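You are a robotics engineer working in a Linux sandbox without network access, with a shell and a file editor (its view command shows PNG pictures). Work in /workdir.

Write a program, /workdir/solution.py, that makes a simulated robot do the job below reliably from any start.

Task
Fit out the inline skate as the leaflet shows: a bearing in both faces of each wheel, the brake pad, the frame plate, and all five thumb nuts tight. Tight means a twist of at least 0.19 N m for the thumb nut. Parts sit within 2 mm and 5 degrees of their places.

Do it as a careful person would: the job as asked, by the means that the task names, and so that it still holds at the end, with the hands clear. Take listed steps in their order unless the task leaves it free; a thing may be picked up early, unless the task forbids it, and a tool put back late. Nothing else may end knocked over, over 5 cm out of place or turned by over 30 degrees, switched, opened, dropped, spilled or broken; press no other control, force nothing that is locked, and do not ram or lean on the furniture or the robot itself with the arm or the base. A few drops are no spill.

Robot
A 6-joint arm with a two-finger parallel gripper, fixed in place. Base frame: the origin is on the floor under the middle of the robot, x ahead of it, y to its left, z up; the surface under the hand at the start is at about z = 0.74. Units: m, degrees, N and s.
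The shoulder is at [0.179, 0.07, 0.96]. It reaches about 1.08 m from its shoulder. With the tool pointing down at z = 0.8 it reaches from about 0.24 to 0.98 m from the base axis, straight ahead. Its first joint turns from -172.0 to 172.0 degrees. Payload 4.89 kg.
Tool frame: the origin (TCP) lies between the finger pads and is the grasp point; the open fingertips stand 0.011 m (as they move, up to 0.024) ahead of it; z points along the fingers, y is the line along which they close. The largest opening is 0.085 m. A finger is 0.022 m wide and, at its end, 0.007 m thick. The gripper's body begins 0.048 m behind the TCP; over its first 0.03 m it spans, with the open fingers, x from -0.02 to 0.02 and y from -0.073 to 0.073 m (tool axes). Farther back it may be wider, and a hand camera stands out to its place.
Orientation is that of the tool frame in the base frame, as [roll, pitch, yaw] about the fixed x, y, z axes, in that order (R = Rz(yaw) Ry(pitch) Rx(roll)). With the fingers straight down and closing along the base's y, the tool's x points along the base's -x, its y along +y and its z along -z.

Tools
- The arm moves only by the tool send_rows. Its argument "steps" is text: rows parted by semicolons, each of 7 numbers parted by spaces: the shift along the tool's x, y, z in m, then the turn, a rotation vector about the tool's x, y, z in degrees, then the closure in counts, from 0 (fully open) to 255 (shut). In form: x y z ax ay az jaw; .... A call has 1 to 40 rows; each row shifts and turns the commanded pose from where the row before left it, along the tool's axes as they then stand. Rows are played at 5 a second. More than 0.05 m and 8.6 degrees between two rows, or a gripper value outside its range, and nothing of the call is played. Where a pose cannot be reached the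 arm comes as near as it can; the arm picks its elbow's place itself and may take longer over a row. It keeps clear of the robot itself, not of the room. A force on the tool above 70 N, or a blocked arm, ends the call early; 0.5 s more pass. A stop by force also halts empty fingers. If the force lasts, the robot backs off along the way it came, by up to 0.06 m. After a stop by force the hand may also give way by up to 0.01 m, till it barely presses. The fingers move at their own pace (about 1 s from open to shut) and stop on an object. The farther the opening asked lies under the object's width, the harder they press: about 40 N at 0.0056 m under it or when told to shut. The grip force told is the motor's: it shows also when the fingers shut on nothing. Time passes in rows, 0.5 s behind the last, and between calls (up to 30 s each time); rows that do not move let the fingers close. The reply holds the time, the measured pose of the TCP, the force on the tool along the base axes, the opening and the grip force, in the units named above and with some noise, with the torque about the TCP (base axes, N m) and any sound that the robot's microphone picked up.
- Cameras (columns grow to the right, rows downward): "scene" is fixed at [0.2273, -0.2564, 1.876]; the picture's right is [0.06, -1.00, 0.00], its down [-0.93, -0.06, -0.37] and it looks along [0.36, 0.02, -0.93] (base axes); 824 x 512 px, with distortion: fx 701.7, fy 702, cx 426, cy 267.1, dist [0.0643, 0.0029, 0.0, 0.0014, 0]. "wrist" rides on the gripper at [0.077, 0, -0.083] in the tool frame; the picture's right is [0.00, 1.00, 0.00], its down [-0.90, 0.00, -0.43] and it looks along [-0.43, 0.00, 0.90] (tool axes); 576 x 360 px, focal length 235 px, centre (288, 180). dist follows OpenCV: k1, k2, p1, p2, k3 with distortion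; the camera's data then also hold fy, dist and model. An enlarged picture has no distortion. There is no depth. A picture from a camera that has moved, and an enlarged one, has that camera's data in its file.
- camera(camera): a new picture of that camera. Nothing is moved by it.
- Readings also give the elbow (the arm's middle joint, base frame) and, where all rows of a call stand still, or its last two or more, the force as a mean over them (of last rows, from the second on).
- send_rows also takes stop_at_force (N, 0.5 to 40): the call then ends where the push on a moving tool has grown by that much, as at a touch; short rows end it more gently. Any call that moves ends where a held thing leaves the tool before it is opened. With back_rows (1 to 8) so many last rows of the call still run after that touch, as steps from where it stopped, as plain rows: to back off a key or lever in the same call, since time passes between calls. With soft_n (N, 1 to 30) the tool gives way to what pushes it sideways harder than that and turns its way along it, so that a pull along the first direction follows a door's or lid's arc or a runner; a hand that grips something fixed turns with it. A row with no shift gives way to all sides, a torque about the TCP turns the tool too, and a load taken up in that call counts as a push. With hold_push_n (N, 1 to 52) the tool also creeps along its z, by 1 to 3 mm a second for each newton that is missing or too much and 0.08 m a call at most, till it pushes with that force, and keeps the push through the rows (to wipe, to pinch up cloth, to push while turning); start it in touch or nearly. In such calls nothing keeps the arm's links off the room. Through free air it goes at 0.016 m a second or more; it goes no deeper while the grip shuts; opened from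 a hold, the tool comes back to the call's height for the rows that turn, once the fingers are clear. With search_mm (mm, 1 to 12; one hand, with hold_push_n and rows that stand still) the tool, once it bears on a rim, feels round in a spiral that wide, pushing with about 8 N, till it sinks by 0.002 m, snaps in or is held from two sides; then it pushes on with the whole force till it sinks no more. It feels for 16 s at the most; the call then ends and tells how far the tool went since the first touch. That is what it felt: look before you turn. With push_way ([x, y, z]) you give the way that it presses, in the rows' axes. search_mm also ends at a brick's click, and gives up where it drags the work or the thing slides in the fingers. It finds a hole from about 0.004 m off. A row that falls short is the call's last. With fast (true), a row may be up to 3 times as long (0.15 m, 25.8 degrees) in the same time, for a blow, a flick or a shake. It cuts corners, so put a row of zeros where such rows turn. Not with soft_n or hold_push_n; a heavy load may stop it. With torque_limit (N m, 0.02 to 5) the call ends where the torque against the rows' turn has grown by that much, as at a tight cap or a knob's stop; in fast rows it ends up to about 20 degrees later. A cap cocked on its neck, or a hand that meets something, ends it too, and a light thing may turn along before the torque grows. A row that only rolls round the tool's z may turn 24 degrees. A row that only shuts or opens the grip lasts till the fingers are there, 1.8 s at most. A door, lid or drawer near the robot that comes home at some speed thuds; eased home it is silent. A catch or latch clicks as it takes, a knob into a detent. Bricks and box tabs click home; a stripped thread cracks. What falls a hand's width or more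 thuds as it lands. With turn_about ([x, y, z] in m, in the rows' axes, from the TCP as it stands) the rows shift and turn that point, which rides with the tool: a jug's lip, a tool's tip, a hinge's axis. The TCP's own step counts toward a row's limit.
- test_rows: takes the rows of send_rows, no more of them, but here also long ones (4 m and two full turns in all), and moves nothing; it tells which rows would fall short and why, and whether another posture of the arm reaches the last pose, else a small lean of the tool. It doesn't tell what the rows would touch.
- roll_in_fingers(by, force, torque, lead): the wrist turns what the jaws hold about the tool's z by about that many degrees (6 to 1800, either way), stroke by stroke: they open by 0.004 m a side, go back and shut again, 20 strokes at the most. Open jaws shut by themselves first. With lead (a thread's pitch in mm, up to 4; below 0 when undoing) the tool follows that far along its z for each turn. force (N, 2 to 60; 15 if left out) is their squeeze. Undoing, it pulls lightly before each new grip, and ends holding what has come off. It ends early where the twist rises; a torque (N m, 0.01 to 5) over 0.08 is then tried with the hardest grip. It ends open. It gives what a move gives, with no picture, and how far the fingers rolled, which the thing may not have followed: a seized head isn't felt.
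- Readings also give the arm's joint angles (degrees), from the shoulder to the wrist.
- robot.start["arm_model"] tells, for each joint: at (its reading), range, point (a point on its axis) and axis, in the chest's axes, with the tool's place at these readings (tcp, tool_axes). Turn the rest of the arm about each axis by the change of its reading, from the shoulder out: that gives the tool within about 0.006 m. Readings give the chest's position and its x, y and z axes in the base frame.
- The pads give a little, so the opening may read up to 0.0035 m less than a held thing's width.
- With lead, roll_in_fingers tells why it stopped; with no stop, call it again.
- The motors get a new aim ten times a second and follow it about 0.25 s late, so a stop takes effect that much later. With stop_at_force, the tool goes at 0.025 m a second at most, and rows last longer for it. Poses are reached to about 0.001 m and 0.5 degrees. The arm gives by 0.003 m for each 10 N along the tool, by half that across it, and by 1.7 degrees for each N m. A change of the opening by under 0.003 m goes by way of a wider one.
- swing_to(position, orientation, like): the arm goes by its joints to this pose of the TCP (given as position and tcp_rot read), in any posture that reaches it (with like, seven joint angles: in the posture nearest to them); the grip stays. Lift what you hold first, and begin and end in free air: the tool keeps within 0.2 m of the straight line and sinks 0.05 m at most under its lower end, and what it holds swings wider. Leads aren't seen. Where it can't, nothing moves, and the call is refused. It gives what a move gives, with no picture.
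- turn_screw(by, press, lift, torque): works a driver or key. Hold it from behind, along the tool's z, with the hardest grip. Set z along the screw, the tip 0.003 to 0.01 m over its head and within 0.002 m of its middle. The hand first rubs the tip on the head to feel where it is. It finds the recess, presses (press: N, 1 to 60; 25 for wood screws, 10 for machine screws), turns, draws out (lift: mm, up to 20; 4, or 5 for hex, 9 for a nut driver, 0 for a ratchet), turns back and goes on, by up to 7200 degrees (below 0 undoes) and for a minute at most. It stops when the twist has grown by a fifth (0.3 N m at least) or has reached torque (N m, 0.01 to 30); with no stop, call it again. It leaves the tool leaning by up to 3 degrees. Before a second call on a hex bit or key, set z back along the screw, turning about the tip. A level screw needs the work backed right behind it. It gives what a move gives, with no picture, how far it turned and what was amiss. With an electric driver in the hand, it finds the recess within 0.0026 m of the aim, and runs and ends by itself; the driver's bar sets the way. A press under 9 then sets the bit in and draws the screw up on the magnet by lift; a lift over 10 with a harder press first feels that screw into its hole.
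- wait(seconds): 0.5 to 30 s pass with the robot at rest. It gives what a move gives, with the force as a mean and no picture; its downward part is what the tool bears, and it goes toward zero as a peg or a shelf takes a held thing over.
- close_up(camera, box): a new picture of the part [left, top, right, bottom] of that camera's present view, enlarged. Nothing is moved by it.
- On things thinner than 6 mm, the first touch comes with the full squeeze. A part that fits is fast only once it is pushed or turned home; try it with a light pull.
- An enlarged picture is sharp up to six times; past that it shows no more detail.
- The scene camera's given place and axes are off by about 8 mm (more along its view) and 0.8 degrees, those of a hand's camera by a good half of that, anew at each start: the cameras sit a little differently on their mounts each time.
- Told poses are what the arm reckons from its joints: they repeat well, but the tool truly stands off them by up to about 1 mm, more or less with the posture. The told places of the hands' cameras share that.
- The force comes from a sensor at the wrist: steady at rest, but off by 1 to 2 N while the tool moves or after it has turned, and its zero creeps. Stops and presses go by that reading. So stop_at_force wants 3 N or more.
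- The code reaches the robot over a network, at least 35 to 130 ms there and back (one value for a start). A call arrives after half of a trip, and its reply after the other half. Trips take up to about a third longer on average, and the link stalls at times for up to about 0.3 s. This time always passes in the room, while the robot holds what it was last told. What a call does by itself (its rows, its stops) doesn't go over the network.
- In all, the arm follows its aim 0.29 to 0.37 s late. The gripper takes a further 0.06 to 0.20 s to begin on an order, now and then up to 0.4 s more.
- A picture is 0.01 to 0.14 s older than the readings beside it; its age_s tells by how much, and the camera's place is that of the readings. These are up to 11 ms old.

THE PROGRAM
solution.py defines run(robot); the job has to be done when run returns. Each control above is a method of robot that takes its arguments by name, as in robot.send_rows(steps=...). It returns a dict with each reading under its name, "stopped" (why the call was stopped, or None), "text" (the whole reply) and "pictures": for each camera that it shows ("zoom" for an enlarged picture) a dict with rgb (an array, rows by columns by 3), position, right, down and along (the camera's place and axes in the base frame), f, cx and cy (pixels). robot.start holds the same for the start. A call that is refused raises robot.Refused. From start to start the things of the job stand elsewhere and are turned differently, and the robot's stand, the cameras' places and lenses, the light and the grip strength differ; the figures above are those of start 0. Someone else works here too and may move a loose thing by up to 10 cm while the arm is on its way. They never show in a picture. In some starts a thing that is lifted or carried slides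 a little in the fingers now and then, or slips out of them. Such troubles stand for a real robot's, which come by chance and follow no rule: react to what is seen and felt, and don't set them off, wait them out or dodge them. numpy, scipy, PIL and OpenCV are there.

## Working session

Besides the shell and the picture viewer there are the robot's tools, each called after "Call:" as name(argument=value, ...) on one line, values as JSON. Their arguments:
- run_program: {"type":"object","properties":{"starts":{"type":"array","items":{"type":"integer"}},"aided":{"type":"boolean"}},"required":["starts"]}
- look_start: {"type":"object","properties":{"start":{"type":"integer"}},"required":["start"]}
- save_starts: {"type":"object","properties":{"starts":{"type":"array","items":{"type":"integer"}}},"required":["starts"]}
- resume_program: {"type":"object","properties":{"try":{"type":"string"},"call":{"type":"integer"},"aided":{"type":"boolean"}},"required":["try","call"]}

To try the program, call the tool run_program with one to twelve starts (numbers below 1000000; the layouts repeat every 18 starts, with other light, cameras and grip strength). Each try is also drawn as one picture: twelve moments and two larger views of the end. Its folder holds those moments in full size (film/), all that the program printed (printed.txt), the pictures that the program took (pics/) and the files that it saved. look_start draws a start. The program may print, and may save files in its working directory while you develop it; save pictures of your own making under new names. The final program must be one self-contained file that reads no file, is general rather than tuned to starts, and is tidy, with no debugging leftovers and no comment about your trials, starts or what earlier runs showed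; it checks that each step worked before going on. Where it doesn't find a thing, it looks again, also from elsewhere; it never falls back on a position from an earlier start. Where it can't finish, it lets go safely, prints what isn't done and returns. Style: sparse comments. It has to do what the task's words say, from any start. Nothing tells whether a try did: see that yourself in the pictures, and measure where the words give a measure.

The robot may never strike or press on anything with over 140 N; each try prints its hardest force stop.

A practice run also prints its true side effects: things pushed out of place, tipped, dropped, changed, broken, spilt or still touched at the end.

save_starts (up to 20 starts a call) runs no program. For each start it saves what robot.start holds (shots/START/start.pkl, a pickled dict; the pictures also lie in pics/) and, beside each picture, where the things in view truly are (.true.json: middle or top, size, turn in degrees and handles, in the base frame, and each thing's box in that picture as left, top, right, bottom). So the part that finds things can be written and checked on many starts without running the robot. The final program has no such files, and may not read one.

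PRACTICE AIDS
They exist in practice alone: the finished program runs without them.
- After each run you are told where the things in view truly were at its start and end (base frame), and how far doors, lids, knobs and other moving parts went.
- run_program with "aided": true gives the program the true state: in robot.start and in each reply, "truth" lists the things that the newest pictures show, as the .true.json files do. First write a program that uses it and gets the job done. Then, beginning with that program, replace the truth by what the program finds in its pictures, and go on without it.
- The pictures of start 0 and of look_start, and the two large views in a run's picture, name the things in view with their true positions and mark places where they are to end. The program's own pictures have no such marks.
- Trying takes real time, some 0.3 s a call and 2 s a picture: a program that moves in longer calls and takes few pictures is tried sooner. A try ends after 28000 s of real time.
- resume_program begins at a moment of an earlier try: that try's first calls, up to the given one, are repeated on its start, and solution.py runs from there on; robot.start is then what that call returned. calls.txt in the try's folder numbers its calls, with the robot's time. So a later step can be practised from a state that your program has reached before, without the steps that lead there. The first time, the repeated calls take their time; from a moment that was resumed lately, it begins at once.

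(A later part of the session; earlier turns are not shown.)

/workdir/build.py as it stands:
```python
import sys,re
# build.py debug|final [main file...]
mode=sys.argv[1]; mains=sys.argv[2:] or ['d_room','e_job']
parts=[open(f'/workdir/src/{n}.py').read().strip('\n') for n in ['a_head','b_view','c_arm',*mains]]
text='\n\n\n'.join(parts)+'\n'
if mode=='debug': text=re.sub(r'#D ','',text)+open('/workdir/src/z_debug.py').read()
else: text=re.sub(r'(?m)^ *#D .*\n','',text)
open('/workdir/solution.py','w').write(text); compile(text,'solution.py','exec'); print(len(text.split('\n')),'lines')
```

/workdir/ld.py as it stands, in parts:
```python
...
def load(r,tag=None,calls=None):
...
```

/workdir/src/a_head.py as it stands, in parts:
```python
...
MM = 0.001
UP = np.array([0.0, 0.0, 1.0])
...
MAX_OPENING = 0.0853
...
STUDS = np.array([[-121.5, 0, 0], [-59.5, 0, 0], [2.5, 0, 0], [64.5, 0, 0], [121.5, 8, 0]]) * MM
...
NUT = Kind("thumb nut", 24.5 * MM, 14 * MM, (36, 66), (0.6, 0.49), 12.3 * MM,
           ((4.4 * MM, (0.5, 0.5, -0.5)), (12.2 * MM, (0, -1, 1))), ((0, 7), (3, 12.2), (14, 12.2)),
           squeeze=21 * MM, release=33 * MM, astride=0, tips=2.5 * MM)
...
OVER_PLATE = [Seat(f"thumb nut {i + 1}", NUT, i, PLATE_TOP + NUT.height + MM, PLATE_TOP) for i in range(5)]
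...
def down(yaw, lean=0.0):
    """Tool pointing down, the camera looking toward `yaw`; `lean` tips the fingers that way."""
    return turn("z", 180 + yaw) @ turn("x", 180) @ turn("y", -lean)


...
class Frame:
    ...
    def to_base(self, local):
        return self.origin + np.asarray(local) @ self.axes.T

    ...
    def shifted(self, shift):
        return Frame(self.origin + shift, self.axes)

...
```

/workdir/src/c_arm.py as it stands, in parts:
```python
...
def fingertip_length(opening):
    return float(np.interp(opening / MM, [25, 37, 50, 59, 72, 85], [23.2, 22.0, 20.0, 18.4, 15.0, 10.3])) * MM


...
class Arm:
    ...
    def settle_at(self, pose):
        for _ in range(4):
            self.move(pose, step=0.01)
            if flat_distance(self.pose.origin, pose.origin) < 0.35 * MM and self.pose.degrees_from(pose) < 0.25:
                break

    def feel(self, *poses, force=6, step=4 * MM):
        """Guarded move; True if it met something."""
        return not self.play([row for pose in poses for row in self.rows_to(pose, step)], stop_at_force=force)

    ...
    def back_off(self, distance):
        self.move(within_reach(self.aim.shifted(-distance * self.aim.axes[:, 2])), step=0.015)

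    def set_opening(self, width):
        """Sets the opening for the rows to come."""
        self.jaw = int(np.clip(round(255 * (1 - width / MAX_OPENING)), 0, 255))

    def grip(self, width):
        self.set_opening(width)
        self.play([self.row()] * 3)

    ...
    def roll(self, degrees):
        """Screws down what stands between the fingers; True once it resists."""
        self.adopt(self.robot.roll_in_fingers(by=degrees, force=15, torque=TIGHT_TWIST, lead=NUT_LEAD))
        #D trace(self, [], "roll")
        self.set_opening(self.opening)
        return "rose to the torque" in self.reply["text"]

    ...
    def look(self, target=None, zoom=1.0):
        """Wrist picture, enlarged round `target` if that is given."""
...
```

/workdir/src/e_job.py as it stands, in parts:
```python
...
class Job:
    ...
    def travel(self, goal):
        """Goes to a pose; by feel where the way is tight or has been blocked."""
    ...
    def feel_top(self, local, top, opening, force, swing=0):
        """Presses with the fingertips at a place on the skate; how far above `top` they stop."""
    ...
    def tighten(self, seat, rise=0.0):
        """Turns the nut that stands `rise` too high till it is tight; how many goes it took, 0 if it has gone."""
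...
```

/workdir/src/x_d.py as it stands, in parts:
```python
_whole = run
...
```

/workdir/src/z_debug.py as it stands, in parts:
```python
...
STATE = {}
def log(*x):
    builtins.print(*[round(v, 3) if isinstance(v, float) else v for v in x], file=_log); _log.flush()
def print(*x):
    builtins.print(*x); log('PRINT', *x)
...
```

```bash
cd /workdir; for s in 312 291; do echo "#### $s"; tail -22 runs/042_start$s/log.txt | cut -c1-260; done; for s in 312 291 227 246; do echo "#### $s"; sed -n '/===== plate/,$p' runs/042_start$s/log.txt | grep -E "=====|TWIST|feel top|rolled|STATE" | sed -e 's/.*fingers rolled/   rolled/' -e "s/'//g" | grep -v "rolled: 900" | cut -c1-420; done
```

```text
#### 312
   feel top [-90.5   2.    0. ] rise 0.4
       410 745.9 w769 feel_top/press_plate/fit_frame_plate/plate 6  [ 518.6 -191.6  879. ] yaw -45 lag 1.4 F [-0.3, 0.1, -0.5] op 0.0 27.2 
       411 748.2 w770 travel/feel_top/press_plate/fit_frame_plate/pl 8  [ 390.1 -320.8  878.4] yaw -45 lag 1.2 F [-0.1, 0.3, -0.3] op 0.0 26.3 
       412 749.6 w771 feel_top/press_plate/fit_frame_plate/plate 4  [ 390.1 -320.8  879.4] yaw -45 lag 0.9 F [-0.1, 0.1, -0.2] op 0.0 26.5 
       413 752.3 w773 feel_top/press_plate/fit_frame_plate/plate 10 {'stop_at_force': 8} [ 389.  -321.1  841.8] yaw -45 lag 1.6 F [-0.1, -0.4, 0.5] op 0.0 26.5 
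       414 754.2 w778 feel_top/press_plate/fit_frame_plate/plate 7 {'stop_at_force': 8} [ 388.9 -321.   839.3] yaw -45 lag 6.2 F [-0.3, 0.0, 0.3] op 0.0 26.8 ['stopped in row 6: force; ']
   feel top [93.  2.  0.] rise 0.7
       415 756.1 w780 feel_top/press_plate/fit_frame_plate/plate 6  [ 389.6 -321.6  878.9] yaw -45 lag 0.9 F [0.2, 0.2, -0.3] op 0.0 27.0 
       416 758.6 w782 travel/state/plate 9  [ 498.9 -127.4  831.6] yaw -45 lag 1.6 F [0.4, 3.7, 0.2] op 0.085 0.0 
       418 760.4 w784 travel/state/plate 5  [ 454.4 -169.8  832.5] yaw -45 lag 0.9 F [0.8, 4.0, -0.2] op 0.085 0.1 
       420 761.6 w786 travel/state/plate 5  [ 424.7 -200.4  832.8] yaw -45 lag 20.1 F [1.1, 4.1, -0.2] op 0.085 0.0 ["out of reach, approached as far as the arm can: row 2 (row 2: the arm would meet the robot's body; short by 0.019 m and 0.0 degrees)"]
       421 762.5 w786 travel/state/plate 4  [ 424.9 -200.9  832.3] yaw -45 lag 19.9 F [1.0, 3.9, 0.1] op 0.085 0.0 ["out of reach, approached as far as the arm can: row 1 (row 1: the arm would meet the robot's body; short by 0.02 m and 1.0 degrees)"]
       422 764.0 w788 travel/state/plate 4  [ 424.9 -200.9  832.4] yaw -45 lag 0.1 F [0.8, 4.1, 0.0] op 0.085 0.1 
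       423 764.9 w788 back_off/travel/state/plate 5  [ 424.9 -200.9  832.4] yaw -45 lag 30.0 F [0.8, 3.7, 0.0] op 0.085 0.1 ["out of reach, approached as far as the arm can: row 1 (row 1: the arm would meet the robot's body; short by 0.015 m and 0.0 degrees)"]
NOTE by feel 27.301
       424 765.8 w789 travel/state/plate 5 {'stop_at_force': 12} [ 424.9 -200.9  832.4] yaw -45 lag 19.9 F [-0.1, 0.1, 0.1] op 0.085 0.0 ["out of reach, approached as far as the arm can: row 1 (row 1: the arm would meet the robot's body; short by 0.004 m and 0
       425 767.2 w790 travel/state/plate 4  [ 424.9 -200.9  832.4] yaw -45 lag 19.9 F [-0.1, 0.2, 0.0] op 0.085 0.0 
       426 768.8 w790 travel/state/plate 4  [ 424.9 -200.9  832.4] yaw -45 lag 0.0 F [0.0, 0.0, 0.1] op 0.085 0.2 
       427 769.7 w791 back_off/travel/state/plate 5  [ 424.9 -200.9  832.4] yaw -45 lag 30.0 F [0.1, 0.1, 0.2] op 0.085 0.1 ["out of reach, approached as far as the arm can: row 1 (row 1: the arm would meet the robot's body; short by 0.015 m and 0.0 degrees)"]
PRINT Stopped: the arm is blocked.
       428 772.3 w792 travel/withdraw 9  [ 396.8 -196.6 1020.5] yaw -45 lag 1.4 F [-0.7, -3.4, -0.3] op 0.085 0.1 
PRINT Not done: frame plate, thumb nut 5, thumb nut 4, thumb nut 3, thumb nut 2, thumb nut 1, all nuts tight.
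#### 291
       448 940.0 w965 spin/tighten/tighten/screw_down/fit/fit 1  [ 557.7 -280.5  843.8] yaw -73 lag 2.9 F [0.7, 0.2, 4.9] op 0.024 25.3 
       449 941.5 w967 grip/tighten/tighten/screw_down/fit/fit 3  [ 557.6 -280.6  843.8] yaw -73 lag 0.9 F [0.6, 0.3, 5.1] op 0.038 0.0 
TWIST [0.06 0.01 0.09 0.16 0.23 0.21 0.23 0.17 0.18 0.12 0.11 0.08 0.01 0.08 0.19 0.23 0.24 0.23 0.17 0.14 0.11 0.06 0.02 0.04 0.14 0.22 0.26] idle [-0.    0.01  0.03] here 0.02 open 0.03
       450 942.5 w967 spin/tighten/tighten/screw_down/fit/fit 1  [ 557.6 -280.6  843.8] yaw -73 lag 0.9 F [0.6, 0.1, 5.2] op 0.038 0.1 
       451 944.2 w969 back_off/tighten/screw_down/fit/fit 5  [ 557.2 -279.8  874. ] yaw -73 lag 0.4 F [0.6, -0.4, 4.5] op 0.038 0.0 
       452 947.3 w971 feel_top/tighten/screw_down/fit/fit 12  [ 558.5 -280.6  879.1] yaw -0 lag 0.7 F [0.2, 0.4, 0.1] op 0.0 19.9 
       453 949.2 w973 feel_top/tighten/screw_down/fit/fit 6 {'stop_at_force': 5} [ 558.6 -279.7  858.2] yaw -0 lag 1.2 F [-0.1, -0.9, 0.3] op 0.0 20.3 
       454 951.3 w976 feel_top/tighten/screw_down/fit/fit 7 {'stop_at_force': 5} [ 558.7 -279.6  853. ] yaw -0 lag 4.7 F [0.5, 0.0, -0.3] op 0.0 20.1 ['stopped in row 7: force; ']
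   feel top [121.5   8.    0. ] rise -0.8
       455 953.0 w977 feel_top/tighten/screw_down/fit/fit 5  [ 558.1 -280.1  879.5] yaw -0 lag 0.8 F [0.8, 0.3, -0.4] op 0.0 19.9 
       456 955.0 w979 travel/state/fit 9  [493.2 -43.7 834.8] yaw 0 lag 8.3 F [2.3, -0.4, -1.8] op 0.085 0.2 ["out of reach, approached as far as the arm can: row 6 (row 6: the arm would meet the robot's body; short by 0.007 m and 1.0 degrees)"]
       457 955.9 w980 travel/state/fit 4  [492.3 -42.9 833.4] yaw 0 lag 6.6 F [1.9, 0.6, -1.8] op 0.085 0.2 ["out of reach, approached as far as the arm can: row 1 (row 1: the arm would meet the robot's body; short by 0.006 m and 1.0 degrees)"]
       458 957.4 w981 travel/state/fit 4  [492.3 -42.9 833.4] yaw 0 lag 0.0 F [1.4, 0.6, -1.9] op 0.085 0.1 
       459 958.4 w981 back_off/travel/state/fit 6  [492.3 -42.9 833.4] yaw 0 lag 30.0 F [1.6, 0.3, -1.8] op 0.085 0.0 ["out of reach, approached as far as the arm can: row 1 (row 1: the arm would meet the robot's body; short by 0.01 m and 0.0 degrees)"]
NOTE by feel 29.066
       460 959.5 w982 travel/state/fit 2 {'stop_at_force': 12} [492.3 -42.9 833.4] yaw 0 lag 6.6 F [-0.1, -0.1, -0.1] op 0.085 0.0 
       461 961.0 w983 travel/state/fit 4  [492.3 -42.9 833.4] yaw 0 lag 6.6 F [0.0, -0.4, -0.1] op 0.085 0.0 
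       462 962.5 w984 travel/state/fit 4  [492.3 -42.9 833.4] yaw 0 lag 0.0 F [-0.2, 0.0, -0.2] op 0.085 0.0 
       463 963.4 w985 back_off/travel/state/fit 6  [492.3 -42.9 833.4] yaw 0 lag 30.0 F [-0.4, -0.1, -0.3] op 0.085 0.0 ["out of reach, approached as far as the arm can: row 1 (row 1: the arm would meet the robot's body; short by 0.01 m and 0.0 degrees)"]
PRINT Stopped: the arm is blocked.
       464 966.0 w987 travel/withdraw 9  [ 470.8 -158.4 1021.8] yaw 0 lag 1.6 F [-1.6, 0.6, 1.2] op 0.085 0.1 
PRINT Not done: thumb nut 5, thumb nut 1, thumb nut 2, thumb nut 3, thumb nut 4, all nuts tight.
#### 312
===== plate 383 690.1
   feel top [-28.5   2.    0. ] rise 0.5
   feel top [-90.5   2.    0. ] rise 0.4
   feel top [93.  2.  0.] rise 0.7
#### 291
===== plate 339 620.6
   feel top [-28.5   2.    0. ] rise 0.7
   feel top [-90.5   2.    0. ] rise 0.5
   feel top [93.  2.  0.] rise 0.6
STATE 384 [(brake, -0.28, -3.0, 0, [0.787, 0.809]), (outer, -0.158, -90.0, 1, [0.809, 0.816]), (skate, -0.223, -119.0, 0, [0.787, 0.809]), (skate, -0.161, -13.0, 0, [0.787, 0.809]), (skate, -0.099, 16.0, 0, [0.787, 0.809]), (skate, -0.037, 161.0, 0, [0.787, 0.809]), (thumb, -0.608, 49.0, 0, [0.74, 0.754]), (thumb, -0.326, 109.0, 0, [0.74, 0.754])]
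===== thumb nut 5 384 699.2
   feel top [121.5   8.    0. ] rise 7.1
   rolled: 1090.0, strokes: 7]
   rolled: 253.0, strokes: 4, stopped: the twist at the wrist rose to the torque asked for]
TWIST [0.06 0.01 0.09 0.16 0.23 0.21 0.23 0.17 0.18 0.12 0.11 0.08 0.01 0.08 0.19 0.23 0.24 0.23 0.17 0.14 0.11 0.06 0.02 0.04 0.14 0.22 0.26] idle [-0.    0.01  0.03] here 0.02 open 0.03
   feel top [121.5   8.    0. ] rise -0.8
#### 227
===== plate 384 724.3
   feel top [-28.5   2.    0. ] rise 0.6
   feel top [-90.5   2.    0. ] rise 0.4
   feel top [93.  2.  0.] rise 0.5
STATE 427 [(brake, -0.416, -162.0, 0, [0.787, 0.809]), (outer, -0.331, -135.0, 1, [0.809, 0.816]), (skate, -0.371, -125.0, 0, [0.787, 0.809]), (skate, -0.327, 129.0, 0, [0.787, 0.809]), (skate, -0.282, 171.0, 0, [0.787, 0.809]), (skate, -0.239, 10.0, 0, [0.787, 0.809]), (thumb, -0.619, 141.0, 0, [0.74, 0.754]), (thumb, -0.34, 79.0, 0, [0.74, 0.754])]
===== thumb nut 5 427 804.4
   feel top [121.5   8.    0. ] rise 6.9
   rolled: 1060.0, strokes: 7]
   rolled: 278.0, strokes: 4, stopped: the twist at the wrist rose to the torque asked for]
TWIST [0.26 0.33] idle [-0.02 -0.    0.03] here -0.02 open -0.01
   feel top [121.5   8.    0. ] rise -0.8
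STATE 487 [(brake, -0.416, -162.0, 1, [0.787, 0.81]), (outer, -0.332, -135.0, 1, [0.808, 0.82]), (skate, -0.371, -125.0, 0, [0.787, 0.809]), (skate, -0.327, 129.0, 0, [0.787, 0.809]), (skate, -0.282, 171.0, 0, [0.787, 0.809]), (skate, -0.239, 10.0, 0, [0.787, 0.809]), (thumb, -0.619, 141.0, 0, [0.74, 0.754]), (thumb, -0.416, -22.0, 0, [0.815, 0.829])]
===== thumb nut 1 487 1055.5
   feel top [-121.5    0.     0. ] rise 7.7
   rolled: 1040.0, strokes: 7]
   rolled: 470.0, strokes: 5, stopped: the twist at the wrist rose to the torque asked for]
TWIST [0.26 0.18 0.14 0.07 0.19 0.33] idle [-0.05 -0.02  0.02] here -0.04 open -0.03
   feel top [-121.5    0.     0. ] rise -0.8
STATE 549 [(brake, -0.416, -162.0, 2, [0.786, 0.81]), (outer, -0.331, -135.0, 2, [0.808, 0.816]), (skate, -0.37, -125.0, 2, [0.786, 0.81]), (skate, -0.327, 130.0, 2, [0.786, 0.81]), (skate, -0.282, 171.0, 2, [0.786, 0.81]), (skate, -0.239, 10.0, 2, [0.786, 0.811]), (thumb, -0.619, 141.0, 0, [0.74, 0.754]), (thumb, -0.416, -21.0, 0, [0.815, 0.829])]
===== thumb nut 3 549 1326.3
   feel top [2.5 0.  0. ] rise 7.7
   rolled: 1050.0, strokes: 7]
   rolled: 201.0, strokes: 4, stopped: the twist at the wrist rose to the torque asked for]
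TWIST [0.18 0.11 0.11 0.22 0.38] idle [-0.03 -0.01  0.01] here -0.03 open -0.02
   feel top [2.5 0.  0. ] rise 0.0
STATE 609 [(brake, -0.416, -162.0, 2, [0.786, 0.81]), (outer, -0.331, -135.0, 2, [0.808, 0.816]), (skate, -0.37, -125.0, 2, [0.786, 0.81]), (skate, -0.327, 130.0, 2, [0.786, 0.81]), (skate, -0.282, 171.0, 2, [0.786, 0.81]), (skate, -0.239, 10.0, 2, [0.786, 0.811]), (thumb, -0.619, 141.0, 0, [0.74, 0.754]), (thumb, -0.416, -21.0, 0, [0.815, 0.829])]
===== thumb nut 2 609 1580.8
   feel top [-59.5   0.    0. ] rise 7.8
   rolled: 1040.0, strokes: 7]
   rolled: 201.0, strokes: 4, stopped: the twist at the wrist rose to the torque asked for]
TWIST [0.28] idle [-0.04 -0.    0.02] here -0.04 open -0.03
   feel top [-59.5   0.    0. ] rise 0.2
STATE 668 [(brake, -0.416, -162.0, 2, [0.786, 0.81]), (outer, -0.331, -135.0, 2, [0.808, 0.816]), (skate, -0.37, -125.0, 2, [0.786, 0.81]), (skate, -0.327, 130.0, 2, [0.786, 0.81]), (skate, -0.282, 171.0, 2, [0.786, 0.81]), (skate, -0.239, 10.0, 2, [0.786, 0.811]), (thumb, -0.619, 141.0, 0, [0.74, 0.754]), (thumb, -0.416, -21.0, 0, [0.815, 0.829])]
===== thumb nut 4 668 1834.7
   feel top [64.5  0.   0. ] rise 7.5
   rolled: 1060.0, strokes: 7]
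   rolled: 181.0, strokes: 4, stopped: the twist at the wrist rose to the torque asked for]
TWIST [0.26 0.22 0.19 0.13 0.08 0.23 0.26 0.26 0.32] idle [-0.03 -0.    0.01] here -0.01 open -0.03
   feel top [64.5  0.   0. ] rise 0.1
STATE 733 [(brake, -0.416, -162.0, 2, [0.786, 0.81]), (outer, -0.331, -135.0, 2, [0.808, 0.816]), (skate, -0.37, -125.0, 2, [0.786, 0.81]), (skate, -0.327, 130.0, 2, [0.786, 0.81]), (skate, -0.282, 171.0, 2, [0.786, 0.81]), (skate, -0.239, 10.0, 2, [0.786, 0.811]), (thumb, -0.416, -21.0, 0, [0.815, 0.829]), (thumb, -0.37, 141.0, 0, [0.816, 0.83])]
===== check nuts 733 2093.3
TWIST [0.3] idle [-0.02  0.    0.02] here -0.02 open -0.02
   feel top [121.5   8.    0. ] rise -0.7
TWIST [0.27 0.19 0.17 0.06 0.18 0.31] idle [-0.06  0.    0.01] here -0.03 open -0.02
   feel top [-121.5    0.     0. ] rise -0.6
TWIST [0.18 0.13 0.13 0.21 0.37] idle [-0.05  0.    0.01] here -0.03 open -0.03
   feel top [2.5 0.  0. ] rise 0.2
TWIST [0.3] idle [-0.04  0.    0.02] here -0.04 open -0.02
   feel top [-59.5   0.    0. ] rise 0.2
TWIST [0.36] idle [-0.02 -0.    0.02] here -0.02 open -0.03
   feel top [64.5  0.   0. ] rise 0.1
STATE 864 [(brake, -0.416, -162.0, 2, [0.786, 0.81]), (outer, -0.331, -135.0, 2, [0.808, 0.816]), (skate, -0.37, -125.0, 2, [0.786, 0.81]), (skate, -0.327, 130.0, 2, [0.786, 0.81]), (skate, -0.282, 171.0, 2, [0.786, 0.81]), (skate, -0.239, 10.0, 2, [0.786, 0.811]), (thumb, -0.416, -21.0, 1, [0.815, 0.829]), (thumb, -0.37, 141.0, 0, [0.816, 0.83])]
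#### 246
===== plate 366 674.9
   feel top [-28.5   2.    0. ] rise 0.4
   feel top [-90.5   2.    0. ] rise 0.5
   feel top [93.  2.  0.] rise 0.6
STATE 410 [(brake, -0.43, 3.0, 0, [0.787, 0.809]), (outer, -0.308, -90.0, 1, [0.809, 0.816]), (skate, -0.372, -65.0, 0, [0.787, 0.809]), (skate, -0.312, -143.0, 0, [0.787, 0.809]), (skate, -0.249, 48.0, 0, [0.787, 0.809]), (skate, -0.187, -67.0, 0, [0.787, 0.809]), (thumb, -0.666, -169.0, 0, [0.74, 0.754]), (thumb, -0.374, 76.0, 0, [0.74, 0.754])]
===== thumb nut 3 410 753.7
   feel top [2.5 0.  0. ] rise 7.7
   rolled: 1090.0, strokes: 7]
   rolled: 127.0, strokes: 3, stopped: the twist at the wrist rose to the torque asked for]
TWIST [0.09 0.1  0.08 0.18 0.29] idle [0.01 0.06 0.11] here 0.02 open 0.01
   feel top [2.5 0.  0. ] rise 0.3
STATE 473 [(brake, -0.43, 3.0, 0, [0.787, 0.809]), (outer, -0.308, -90.0, 1, [0.809, 0.816]), (skate, -0.372, -65.0, 0, [0.787, 0.809]), (skate, -0.312, -143.0, 0, [0.787, 0.809]), (skate, -0.249, 48.0, 0, [0.787, 0.809]), (skate, -0.187, -67.0, 0, [0.787, 0.809]), (thumb, -0.666, -169.0, 0, [0.74, 0.754]), (thumb, -0.311, 75.0, 0, [0.816, 0.83])]
===== thumb nut 5 473 995.1
   feel top [121.5   8.    0. ] rise 6.9
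   rolled: 1100.0, strokes: 7]
   rolled: 226.0, strokes: 4, stopped: the twist at the wrist rose to the torque asked for]
TWIST [0.13 0.2  0.26 0.23 0.2  0.23 0.18 0.17 0.12 0.11 0.02 0.1  0.22 0.25] idle [0.01 0.06 0.11] here 0.05 open 0.05
   feel top [121.5   8.    0. ] rise -1.1
STATE 544 [(brake, -0.43, 3.0, 2, [0.786, 0.81]), (outer, -0.309, -90.0, 2, [0.808, 0.819]), (skate, -0.373, -65.0, 0, [0.787, 0.809]), (skate, -0.312, -143.0, 0, [0.787, 0.809]), (skate, -0.249, 48.0, 0, [0.787, 0.809]), (skate, -0.187, -67.0, 0, [0.787, 0.809]), (thumb, -0.43, 101.0, 0, [0.815, 0.829]), (thumb, -0.311, 75.0, 0, [0.816, 0.83])]
===== thumb nut 1 544 1256.3
   feel top [-121.5    0.     0. ] rise 7.7
   rolled: 1080.0, strokes: 7]
   rolled: 438.0, strokes: 5, stopped: it turns too hard, or the strokes slip, at about 0.18 N m]
   rolled: 0.0, strokes: 2, stopped: the twist at the wrist rose to the torque asked for]
TWIST [0.1  0.19 0.28] idle [-0.01  0.04  0.11] here -0.00 open -0.01
   feel top [-121.5    0.     0. ] rise -0.8
STATE 620 [(brake, -0.43, 3.0, 2, [0.786, 0.81]), (outer, -0.308, -90.0, 2, [0.808, 0.816]), (skate, -0.373, -65.0, 2, [0.786, 0.81]), (skate, -0.312, -143.0, 2, [0.785, 0.81]), (skate, -0.249, 48.0, 2, [0.785, 0.81]), (skate, -0.187, -67.0, 2, [0.786, 0.81]), (thumb, -0.43, 101.0, 0, [0.815, 0.829]), (thumb, -0.311, 75.0, 0, [0.816, 0.83])]
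===== thumb nut 4 620 1560.4
   feel top [64.5  0.   0. ] rise 7.8
   rolled: 1090.0, strokes: 7]
   rolled: 133.0, strokes: 3, stopped: the twist at the wrist rose to the torque asked for]
TWIST [0.12 0.08 0.08 0.16 0.25 0.26 0.24 0.21 0.18 0.14 0.13 0.08 0.07 0.18 0.26] idle [0.   0.05 0.1 ] here 0.04 open 0.04
   feel top [64.5  0.   0. ] rise 0.4
STATE 707 [(brake, -0.43, 3.0, 2, [0.786, 0.81]), (outer, -0.308, -90.0, 2, [0.808, 0.816]), (skate, -0.373, -65.0, 2, [0.786, 0.81]), (skate, -0.312, -143.0, 2, [0.785, 0.81]), (skate, -0.249, 48.0, 2, [0.785, 0.81]), (skate, -0.187, -67.0, 2, [0.786, 0.81]), (thumb, -0.43, 101.0, 0, [0.815, 0.829]), (thumb, -0.311, 75.0, 0, [0.816, 0.83])]
===== thumb nut 2 707 1840.6
   feel top [-59.5   0.    0. ] rise 7.6
   rolled: 1090.0, strokes: 7]
   rolled: 127.0, strokes: 3, stopped: the twist at the wrist rose to the torque asked for]
TWIST [0.23 0.2  0.18 0.14 0.12 0.08 0.07 0.15 0.25 0.28] idle [0.01 0.03 0.09] here 0.02 open 0.02
   feel top [-59.5   0.    0. ] rise 0.3
STATE 789 [(brake, -0.43, 3.0, 2, [0.786, 0.81]), (outer, -0.308, -90.0, 2, [0.808, 0.816]), (skate, -0.373, -65.0, 2, [0.786, 0.81]), (skate, -0.312, -143.0, 2, [0.785, 0.81]), (skate, -0.249, 48.0, 2, [0.785, 0.81]), (skate, -0.187, -67.0, 2, [0.786, 0.81]), (thumb, -0.43, 101.0, 0, [0.815, 0.829]), (thumb, -0.311, 75.0, 0, [0.816, 0.83])]
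===== check nuts 789 2114.7
TWIST [0.09 0.06 0.11 0.21 0.31] idle [0.01 0.04 0.09] here 0.01 open 0.00
   feel top [2.5 0.  0. ] rise 0.0
TWIST [0.02 0.1  0.19 0.25 0.23 0.22 0.17 0.17 0.13 0.09 0.07 0.1  0.18 0.29] idle [-0.01  0.03  0.1 ] here 0.02 open 0.04
   feel top [121.5   8.    0. ] rise -0.9
TWIST [0.09 0.21 0.29] idle [-0.01  0.03  0.09] here -0.00 open 0.00
   feel top [-121.5    0.     0. ] rise -0.6
TWIST [0.12 0.1  0.09 0.19 0.28] idle [-0.03  0.04  0.09] here -0.00 open 0.00
   feel top [64.5  0.   0. ] rise 0.4
TWIST [0.32] idle [-0.03  0.03  0.09] here -0.02 open -0.03
   feel top [-59.5   0.    0. ] rise 0.3
STATE 936 [(brake, -0.43, 3.0, 2, [0.786, 0.81]), (outer, -0.308, -90.0, 2, [0.808, 0.816]), (skate, -0.373, -65.0, 2, [0.786, 0.81]), (skate, -0.312, -143.0, 2, [0.785, 0.81]), (skate, -0.249, 48.0, 2, [0.785, 0.81]), (skate, -0.187, -67.0, 2, [0.786, 0.81]), (thumb, -0.43, 101.0, 0, [0.815, 0.829]), (thumb, -0.311, 75.0, 0, [0.816, 0.83])]
```

```bash
cd /workdir && python3 - <<'E'
import pickle
keys={}
for s,o in ((314,(4,0,1)),(202,(4,0,1)),(265,(4,0,1)),(284,(0,1,4))):
    d=pickle.load(open(f'shots/{s}/start.pkl','rb'))
    keys[round(float(d['pictures']['scene']['position'][0]),3)]=o
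print(keys)
open('src/x_e.py','w').write('''_whole = run
ORDERS = %r
def state(job):
    a, room = job.arm, job.room
    a.set_opening(MAX_OPENING)
    job.travel(Frame(room.skate.to_base([0, 0.02, 0.28]), down(room.facing)))
    a.look()
    log("STATE", STATE["calls"], sorted((t["name"][:5], t["centre"], t["yaw"], t["tilt"], t["foot_top_z"]) for t in STATE.get("truth", []) if t["name"][:5] in ("outer", "skate", "brake")))
def screw_down(self, seat):
    arm, room = self.arm, self.room
    rise = self.feel_top(STUDS[seat.stud], seat.top, 0, 5)
    if rise < 3 * MM: return False
    tips = seat.top + rise - NUT.height + 3.5 * MM
    pose = Frame(room.skate.to_base(STUDS[seat.stud] + (tips + fingertip_length(0)) * UP), down(room.facing))
    arm.grip(NUT.release + 4 * MM)
    self.travel(pose.shifted(0.02 * UP)); arm.settle_at(pose.shifted(0.016 * UP)); arm.feel(pose)
    arm.roll(1800); arm.roll(900)
    if seat.stud == 0 and OVER_PLATE[0].stud == 4: arm.roll(200)
    for n in range(7):
        if arm.tighten(0.24) > 0.22: break
    arm.back_off(0.03)
    self.feel_top(STUDS[seat.stud], seat.top, 0, 5)
    state(self)
    return True
def run(robot):
    key = min(ORDERS, key=lambda k: abs(k - robot.start["pictures"]["scene"]["position"][0]))
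    OVER_PLATE[:] = [OVER_PLATE[i] for i in ORDERS[key]]
    log("ORDER", ORDERS[key])
    Job.screw_down = screw_down
    _whole(robot)
''' % keys)
E
python3 build.py debug d_room e_job x_e
```

```text
{-0.027: (4, 0, 1), 0.4: (4, 0, 1), 0.226: (4, 0, 1), 0.225: (0, 1, 4)}
1838 lines
```

```bash
cd /workdir && ls && ls src && wc -l src/* && cat src/x_e.py 2>/dev/null; ls runs | tail -20
```

```text
S14.pkl
body.py
build.py
cal016.pkl
cal14.npy
cams.npy
ed.py
final_a.py
ld.py
lg.sh
lib0.py
mont.py
ov.pkl
pics
runs
sh.py
shots
sm.sh
sol_029.py
solution.py
src
src_old
src_v2
src_v3
start0
t1.py
t10.py
t11.py
t12.py
t13.py
t14.py
t15.py
t16.py
t17.py
t18.py
t19.py
t2.py
t20.py
t21.py
t22.py
t23.py
t24.py
t25.py
t26.py
t27.py
t28.py
t29.py
t3.py
t30.py
t31.py
t32.py
t4.py
t40.py
t41.py
t42.py
t43.py
t44.py
t45.py
t46.py
t47.py
t48.py
t49.py
t5.py
t50.py
t51.py
t52.py
t6.py
t7.py
t8.py
t9.py
view
vis0.py
a_head.py
b_view.py
c_arm.py
d_room.py
e_job.py
exp1.py
exp2.py
exp_survey.py
x_a.py
x_b.py
x_c.py
x_d.py
x_e.py
x_test.py
z_debug.py
   201 src/a_head.py
   355 src/b_view.py
   228 src/c_arm.py
   182 src/d_room.py
   787 src/e_job.py
    41 src/exp1.py
    42 src/exp2.py
    28 src/exp_survey.py
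     3 src/x_a.py
    24 src/x_b.py
    31 src/x_c.py
    26 src/x_d.py
    30 src/x_e.py
    56 src/x_test.py
    44 src/z_debug.py
  2078 total
_whole = run
ORDERS = {-0.027: (4, 0, 1), 0.4: (4, 0, 1), 0.226: (4, 0, 1), 0.225: (0, 1, 4)}
def state(job):
    a, room = job.arm, job.room
    a.set_opening(MAX_OPENING)
    job.travel(Frame(room.skate.to_base([0, 0.02, 0.28]), down(room.facing)))
    a.look()
    log("STATE", STATE["calls"], sorted((t["name"][:5], t["centre"], t["yaw"], t["tilt"], t["foot_top_z"]) for t in STATE.get("truth", []) if t["name"][:5] in ("outer", "skate", "brake")))
def screw_down(self, seat):
    arm, room = self.arm, self.room
    rise = self.feel_top(STUDS[seat.stud], seat.top, 0, 5)
    if rise < 3 * MM: return False
    tips = seat.top + rise - NUT.height + 3.5 * MM
    pose = Frame(room.skate.to_base(STUDS[seat.stud] + (tips + fingertip_length(0)) * UP), down(room.facing))
    arm.grip(NUT.release + 4 * MM)
    self.travel(pose.shifted(0.02 * UP)); arm.settle_at(pose.shifted(0.016 * UP)); arm.feel(pose)
    arm.roll(1800); arm.roll(900)
    if seat.stud == 0 and OVER_PLATE[0].stud == 4: arm.roll(200)
    for n in range(7):
        if arm.tighten(0.24) > 0.22: break
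    arm.back_off(0.03)
    self.feel_top(STUDS[seat.stud], seat.top, 0, 5)
    state(self)
    return True
def run(robot):
    key = min(ORDERS, key=lambda k: abs(k - robot.start["pictures"]["scene"]["position"][0]))
    OVER_PLATE[:] = [OVER_PLATE[i] for i in ORDERS[key]]
    log("ORDER", ORDERS[key])
    Job.screw_down = screw_down
    _whole(robot)
033_start101
033_start102
033_start103
033_start104
033_start105
033_start106
033_start107
040_start104
040_start223
040_start231
040_start238
040_start247
040_start256
040_start264
040_start304
041_start100
042_start227
042_start246
042_start291
042_start312
```

```bash
cd /workdir && cat src/a_head.py && cat build.py
```

```text
"""Fits out the inline skate: bearings, wheels, brake pad, frame plate and thumb nuts."""
import copy
from dataclasses import dataclass, replace

import cv2
import numpy as np
from scipy import ndimage
from scipy.optimize import least_squares
from scipy.spatial.transform import Rotation

MM = 0.001
UP = np.array([0.0, 0.0, 1.0])

# The robot
FIRST_AXIS = np.array([0.06, 0.0, 0.0])
SHOULDER_HEIGHT = 0.96
WRIST_SIDE, WRIST_LINK, TOOL_LENGTH = 0.129, 0.1, 0.242
EASY_STRETCH, FULL_STRETCH = 0.8, 0.814
MAX_OPENING = 0.0853
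FINGER_HALF_WIDTH, FINGER_THICKNESS = 11 * MM, 7 * MM
CAMERA_IN_TOOL = np.array([0.077, 0.0, -0.0825])
CAMERA_AXES = Rotation.from_euler("zy", [90, -25.5], degrees=True).as_matrix()

# The skate's frame: x toward the heel, y toward the boot, z up from the table.
TABLE = 0.74
STUDS = np.array([[-121.5, 0, 0], [-59.5, 0, 0], [2.5, 0, 0], [64.5, 0, 0], [121.5, 8, 0]]) * MM
BOARD_TOP, PEG_TOP, REST_TOP = np.array([12, 17, 12]) * MM
FRAME_TOP, COLLAR_TOP, WHEEL_TOP, PLATE_TOP, STUD_TIP = np.array([46, 47, 69, 75, 87.5]) * MM
LEVELS = (0, BOARD_TOP, PEG_TOP, FRAME_TOP, WHEEL_TOP, PLATE_TOP)
PLATE_LENGTH, PLATE_WIDTH, PLATE_THICKNESS, PLATE_MIDDLE = np.array([272, 50, 6, 11]) * MM
LEAFLET_FOOT, LEAFLET_SLOPE, LEAFLET_WIDTH, LEAFLET_HEIGHT = 0.197, 0.5, 0.42, 0.275
TABLE_CORNERS = np.array([[-0.555, -0.147], [0.545, 0.385]])
FIXTURES = np.array([                           # lowest corner, highest corner
    [(-167, -35, 0), (155, 192, 12)],           # board
    [(-136, -14, 0), (136, 37, 46)],            # frame
    [(-152, 37, 0), (120, 85, 103)],            # sole and toe
    [(-95, 37, 0), (120, 155, 103)],            # instep
    [(-20, 100, 0), (122, 208, 108)],           # shaft
    [(-2000, 385, 0), (2000, 900, 900)],        # partition
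    [(-2000, 100, 0), (-590, 900, 250)],        # the neighbours' benches
    [(580, 100, 0), (2000, 900, 250)]]) * MM
STUD_RADIUS = 4 * MM

LANE_EDGE = -0.046
CARRY_HEIGHTS = (0.045, 0.08, 0.125, 0.2)
SEARCHES = ({}, dict(height=0.34, rows=(-0.06, 0.13), count=7), dict(height=0.42, rows=(0.19, 0.04), count=9))
LEANS = range(-51, 40, 3)
PLATE_ROLL = 25
NUT_LEAD = 1.25
TIGHT_TWIST, AIMED_TWIST = 0.19, 0.28

TABLE_COLOUR = np.array([116, 135, 139])        # pictures are balanced so that the table looks like this
RED = (346, 14)
COLLAR_EDGES = ((5.72 * MM, (1, -1.5, 0)),)
HOLE_EDGES = ((4.15 * MM, (1, -1, 0)),)


@dataclass(frozen=True)
class Kind:
    """A round part. `edges` are circles on its top face, each with the colour mix that rises outward."""
    name: str
    width: float
    height: float
    hues: tuple
    saturations: tuple  # least saturation of its colour: strict, then looser
    colour_radius: float
    edges: tuple
    profile: tuple      # its outline as heights and radii, in mm
    squeeze: float      # openings asked to grip it, to let it go and to press on it
    release: float
    astride: float
    tips: float         # fingertips above its underside
    offset: float = 0   # its middle along the tool's x
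    yaw: float = 0      # turn of the tool at the stud, to clear sole and neighbours

    @property
    def middle(self):
        """Height of the middle of its rim."""
        widest = max(radius for _, radius in self.profile)
        return np.mean([height for height, radius in self.profile if radius == widest]) * MM

    def reach(self, axis, directions):
        """How far the part extends in each direction from the middle of its underside."""
        heights, radii = np.transpose(self.profile) * MM
        along = (np.asarray(directions) @ axis)[..., None]
        return (heights * along + radii * np.sqrt(np.clip(1 - along ** 2, 0, 1))).max(-1)


BEARING = Kind("bearing", 22 * MM, 7 * MM, (205, 245), (0.42, 0.35), 9 * MM,
               ((6.0 * MM, (-1, 0, 0.7)), (9.1 * MM, (1, 0, -0.7))), ((0, 11), (7, 11)),
               squeeze=19 * MM, release=30 * MM, astride=12 * MM, tips=-3 * MM)
WHEEL = Kind("wheel", 58 * MM, 22 * MM, (62, 105), (0.45,), 29 * MM,
             ((19 * MM, (0, 1, -1)),), ((0, 21), (3, 25.5), (7, 28.3), (11, 29), (15, 28.3), (19, 25.5), (22, 21)),
             squeeze=0, release=62 * MM, astride=24 * MM, tips=6 * MM, offset=-3 * MM, yaw=40)
PAD = Kind("brake pad", 37 * MM, 22 * MM, (12, 35), (0.6,), 18.5 * MM,
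           ((4.15 * MM, (1, 0, 0)),), ((0, 17), (3, 18.5), (19, 18.5), (22, 17)),
           squeeze=32 * MM, release=43 * MM, astride=14 * MM, tips=6 * MM, yaw=45)
NUT = Kind("thumb nut", 24.5 * MM, 14 * MM, (36, 66), (0.6, 0.49), 12.3 * MM,
           ((4.4 * MM, (0.5, 0.5, -0.5)), (12.2 * MM, (0, -1, 1))), ((0, 7), (3, 12.2), (14, 12.2)),
           squeeze=21 * MM, release=33 * MM, astride=0, tips=2.5 * MM)
KINDS = (BEARING, WHEEL, PAD, NUT)


@dataclass(frozen=True)
class Seat:
    name: str
    kind: Kind
    stud: int
    top: float      # height of the part's top when it is home
    floor: float    # height of what lies under the fingertips there


UNDER_PLATE = ([Seat(f"lower bearing {i + 1}", BEARING, i, COLLAR_TOP + BEARING.height, FRAME_TOP) for i in range(4)]
               + [Seat(f"wheel {i + 1}", WHEEL, i, WHEEL_TOP, FRAME_TOP) for i in range(4)]
               + [Seat(f"upper bearing {i + 1}", BEARING, i, WHEEL_TOP, WHEEL_TOP) for i in range(4)]
               + [Seat("brake pad", PAD, 4, WHEEL_TOP, FRAME_TOP)])
OVER_PLATE = [Seat(f"thumb nut {i + 1}", NUT, i, PLATE_TOP + NUT.height + MM, PLATE_TOP) for i in range(5)]


class Trouble(Exception):
    """A step that could not be completed."""


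class Slipped(Trouble):
    """The part has left the fingers."""


class OutOfReach(Trouble):
    """No pose both reaches the place and keeps clear of the room."""


def turn(axes, degrees):
    return Rotation.from_euler(axes, degrees, degrees=True).as_matrix()


def heading(degrees):
    angle = np.radians(degrees)
    return np.stack([np.cos(angle), np.sin(angle), np.zeros_like(angle)], -1)


def angle_of(vector):
    return float(np.degrees(np.arctan2(vector[1], vector[0])))


def wrap(degrees):
    return (degrees + 180) % 360 - 180


def at_height(point, z):
    return np.array([point[0], point[1], z])


def flat_distance(a, b):
    return np.linalg.norm((np.asarray(a) - b)[..., :2], axis=-1)


def down(yaw, lean=0.0):
    """Tool pointing down, the camera looking toward `yaw`; `lean` tips the fingers that way."""
    return turn("z", 180 + yaw) @ turn("x", 180) @ turn("y", -lean)


@dataclass
class Frame:
    origin: np.ndarray
    axes: np.ndarray

    @property
    def yaw(self):
        return angle_of(self.axes[:, 0])

    @property
    def tilt(self):
        return float(np.degrees(np.arccos(np.clip(self.axes[2, 2], -1, 1))))

    def to_base(self, local):
        return self.origin + np.asarray(local) @ self.axes.T

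    def to_local(self, points):
        return (np.asarray(points) - self.origin) @ self.axes

    def shifted(self, shift):
        return Frame(self.origin + shift, self.axes)

    def inverse(self):
        return Frame(-self.origin @ self.axes, self.axes.T)

    def __matmul__(self, inner):
        return Frame(self.to_base(inner.origin), self.axes @ inner.axes)

    def degrees_from(self, other):
        return float(np.degrees(Rotation.from_matrix(self.axes.T @ other.axes).magnitude()))


def fit_level_frame(local, points, z):
    """The level frame that lays `local` on `points` in plan, and the largest misfit."""
    a, b = (np.asarray(p)[:, :2] @ [1, 1j] for p in (local, points))
    spin = np.sum((b - b.mean()) * np.conj(a - a.mean()))
    spin /= abs(spin)
    shift = b.mean() - spin * a.mean()
    frame = Frame(np.array([shift.real, shift.imag, z]), turn("z", np.degrees(np.angle(spin))))
    return frame, float(abs(spin * a + shift - b).max())
import sys,re
# build.py debug|final [main file...]
mode=sys.argv[1]; mains=sys.argv[2:] or ['d_room','e_job']
parts=[open(f'/workdir/src/{n}.py').read().strip('\n') for n in ['a_head','b_view','c_arm',*mains]]
text='\n\n\n'.join(parts)+'\n'
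if mode=='debug': text=re.sub(r'#D ','',text)+open('/workdir/src/z_debug.py').read()
else: text=re.sub(r'(?m)^ *#D .*\n','',text)
open('/workdir/solution.py','w').write(text); compile(text,'solution.py','exec'); print(len(text.split('\n')),'lines')
```

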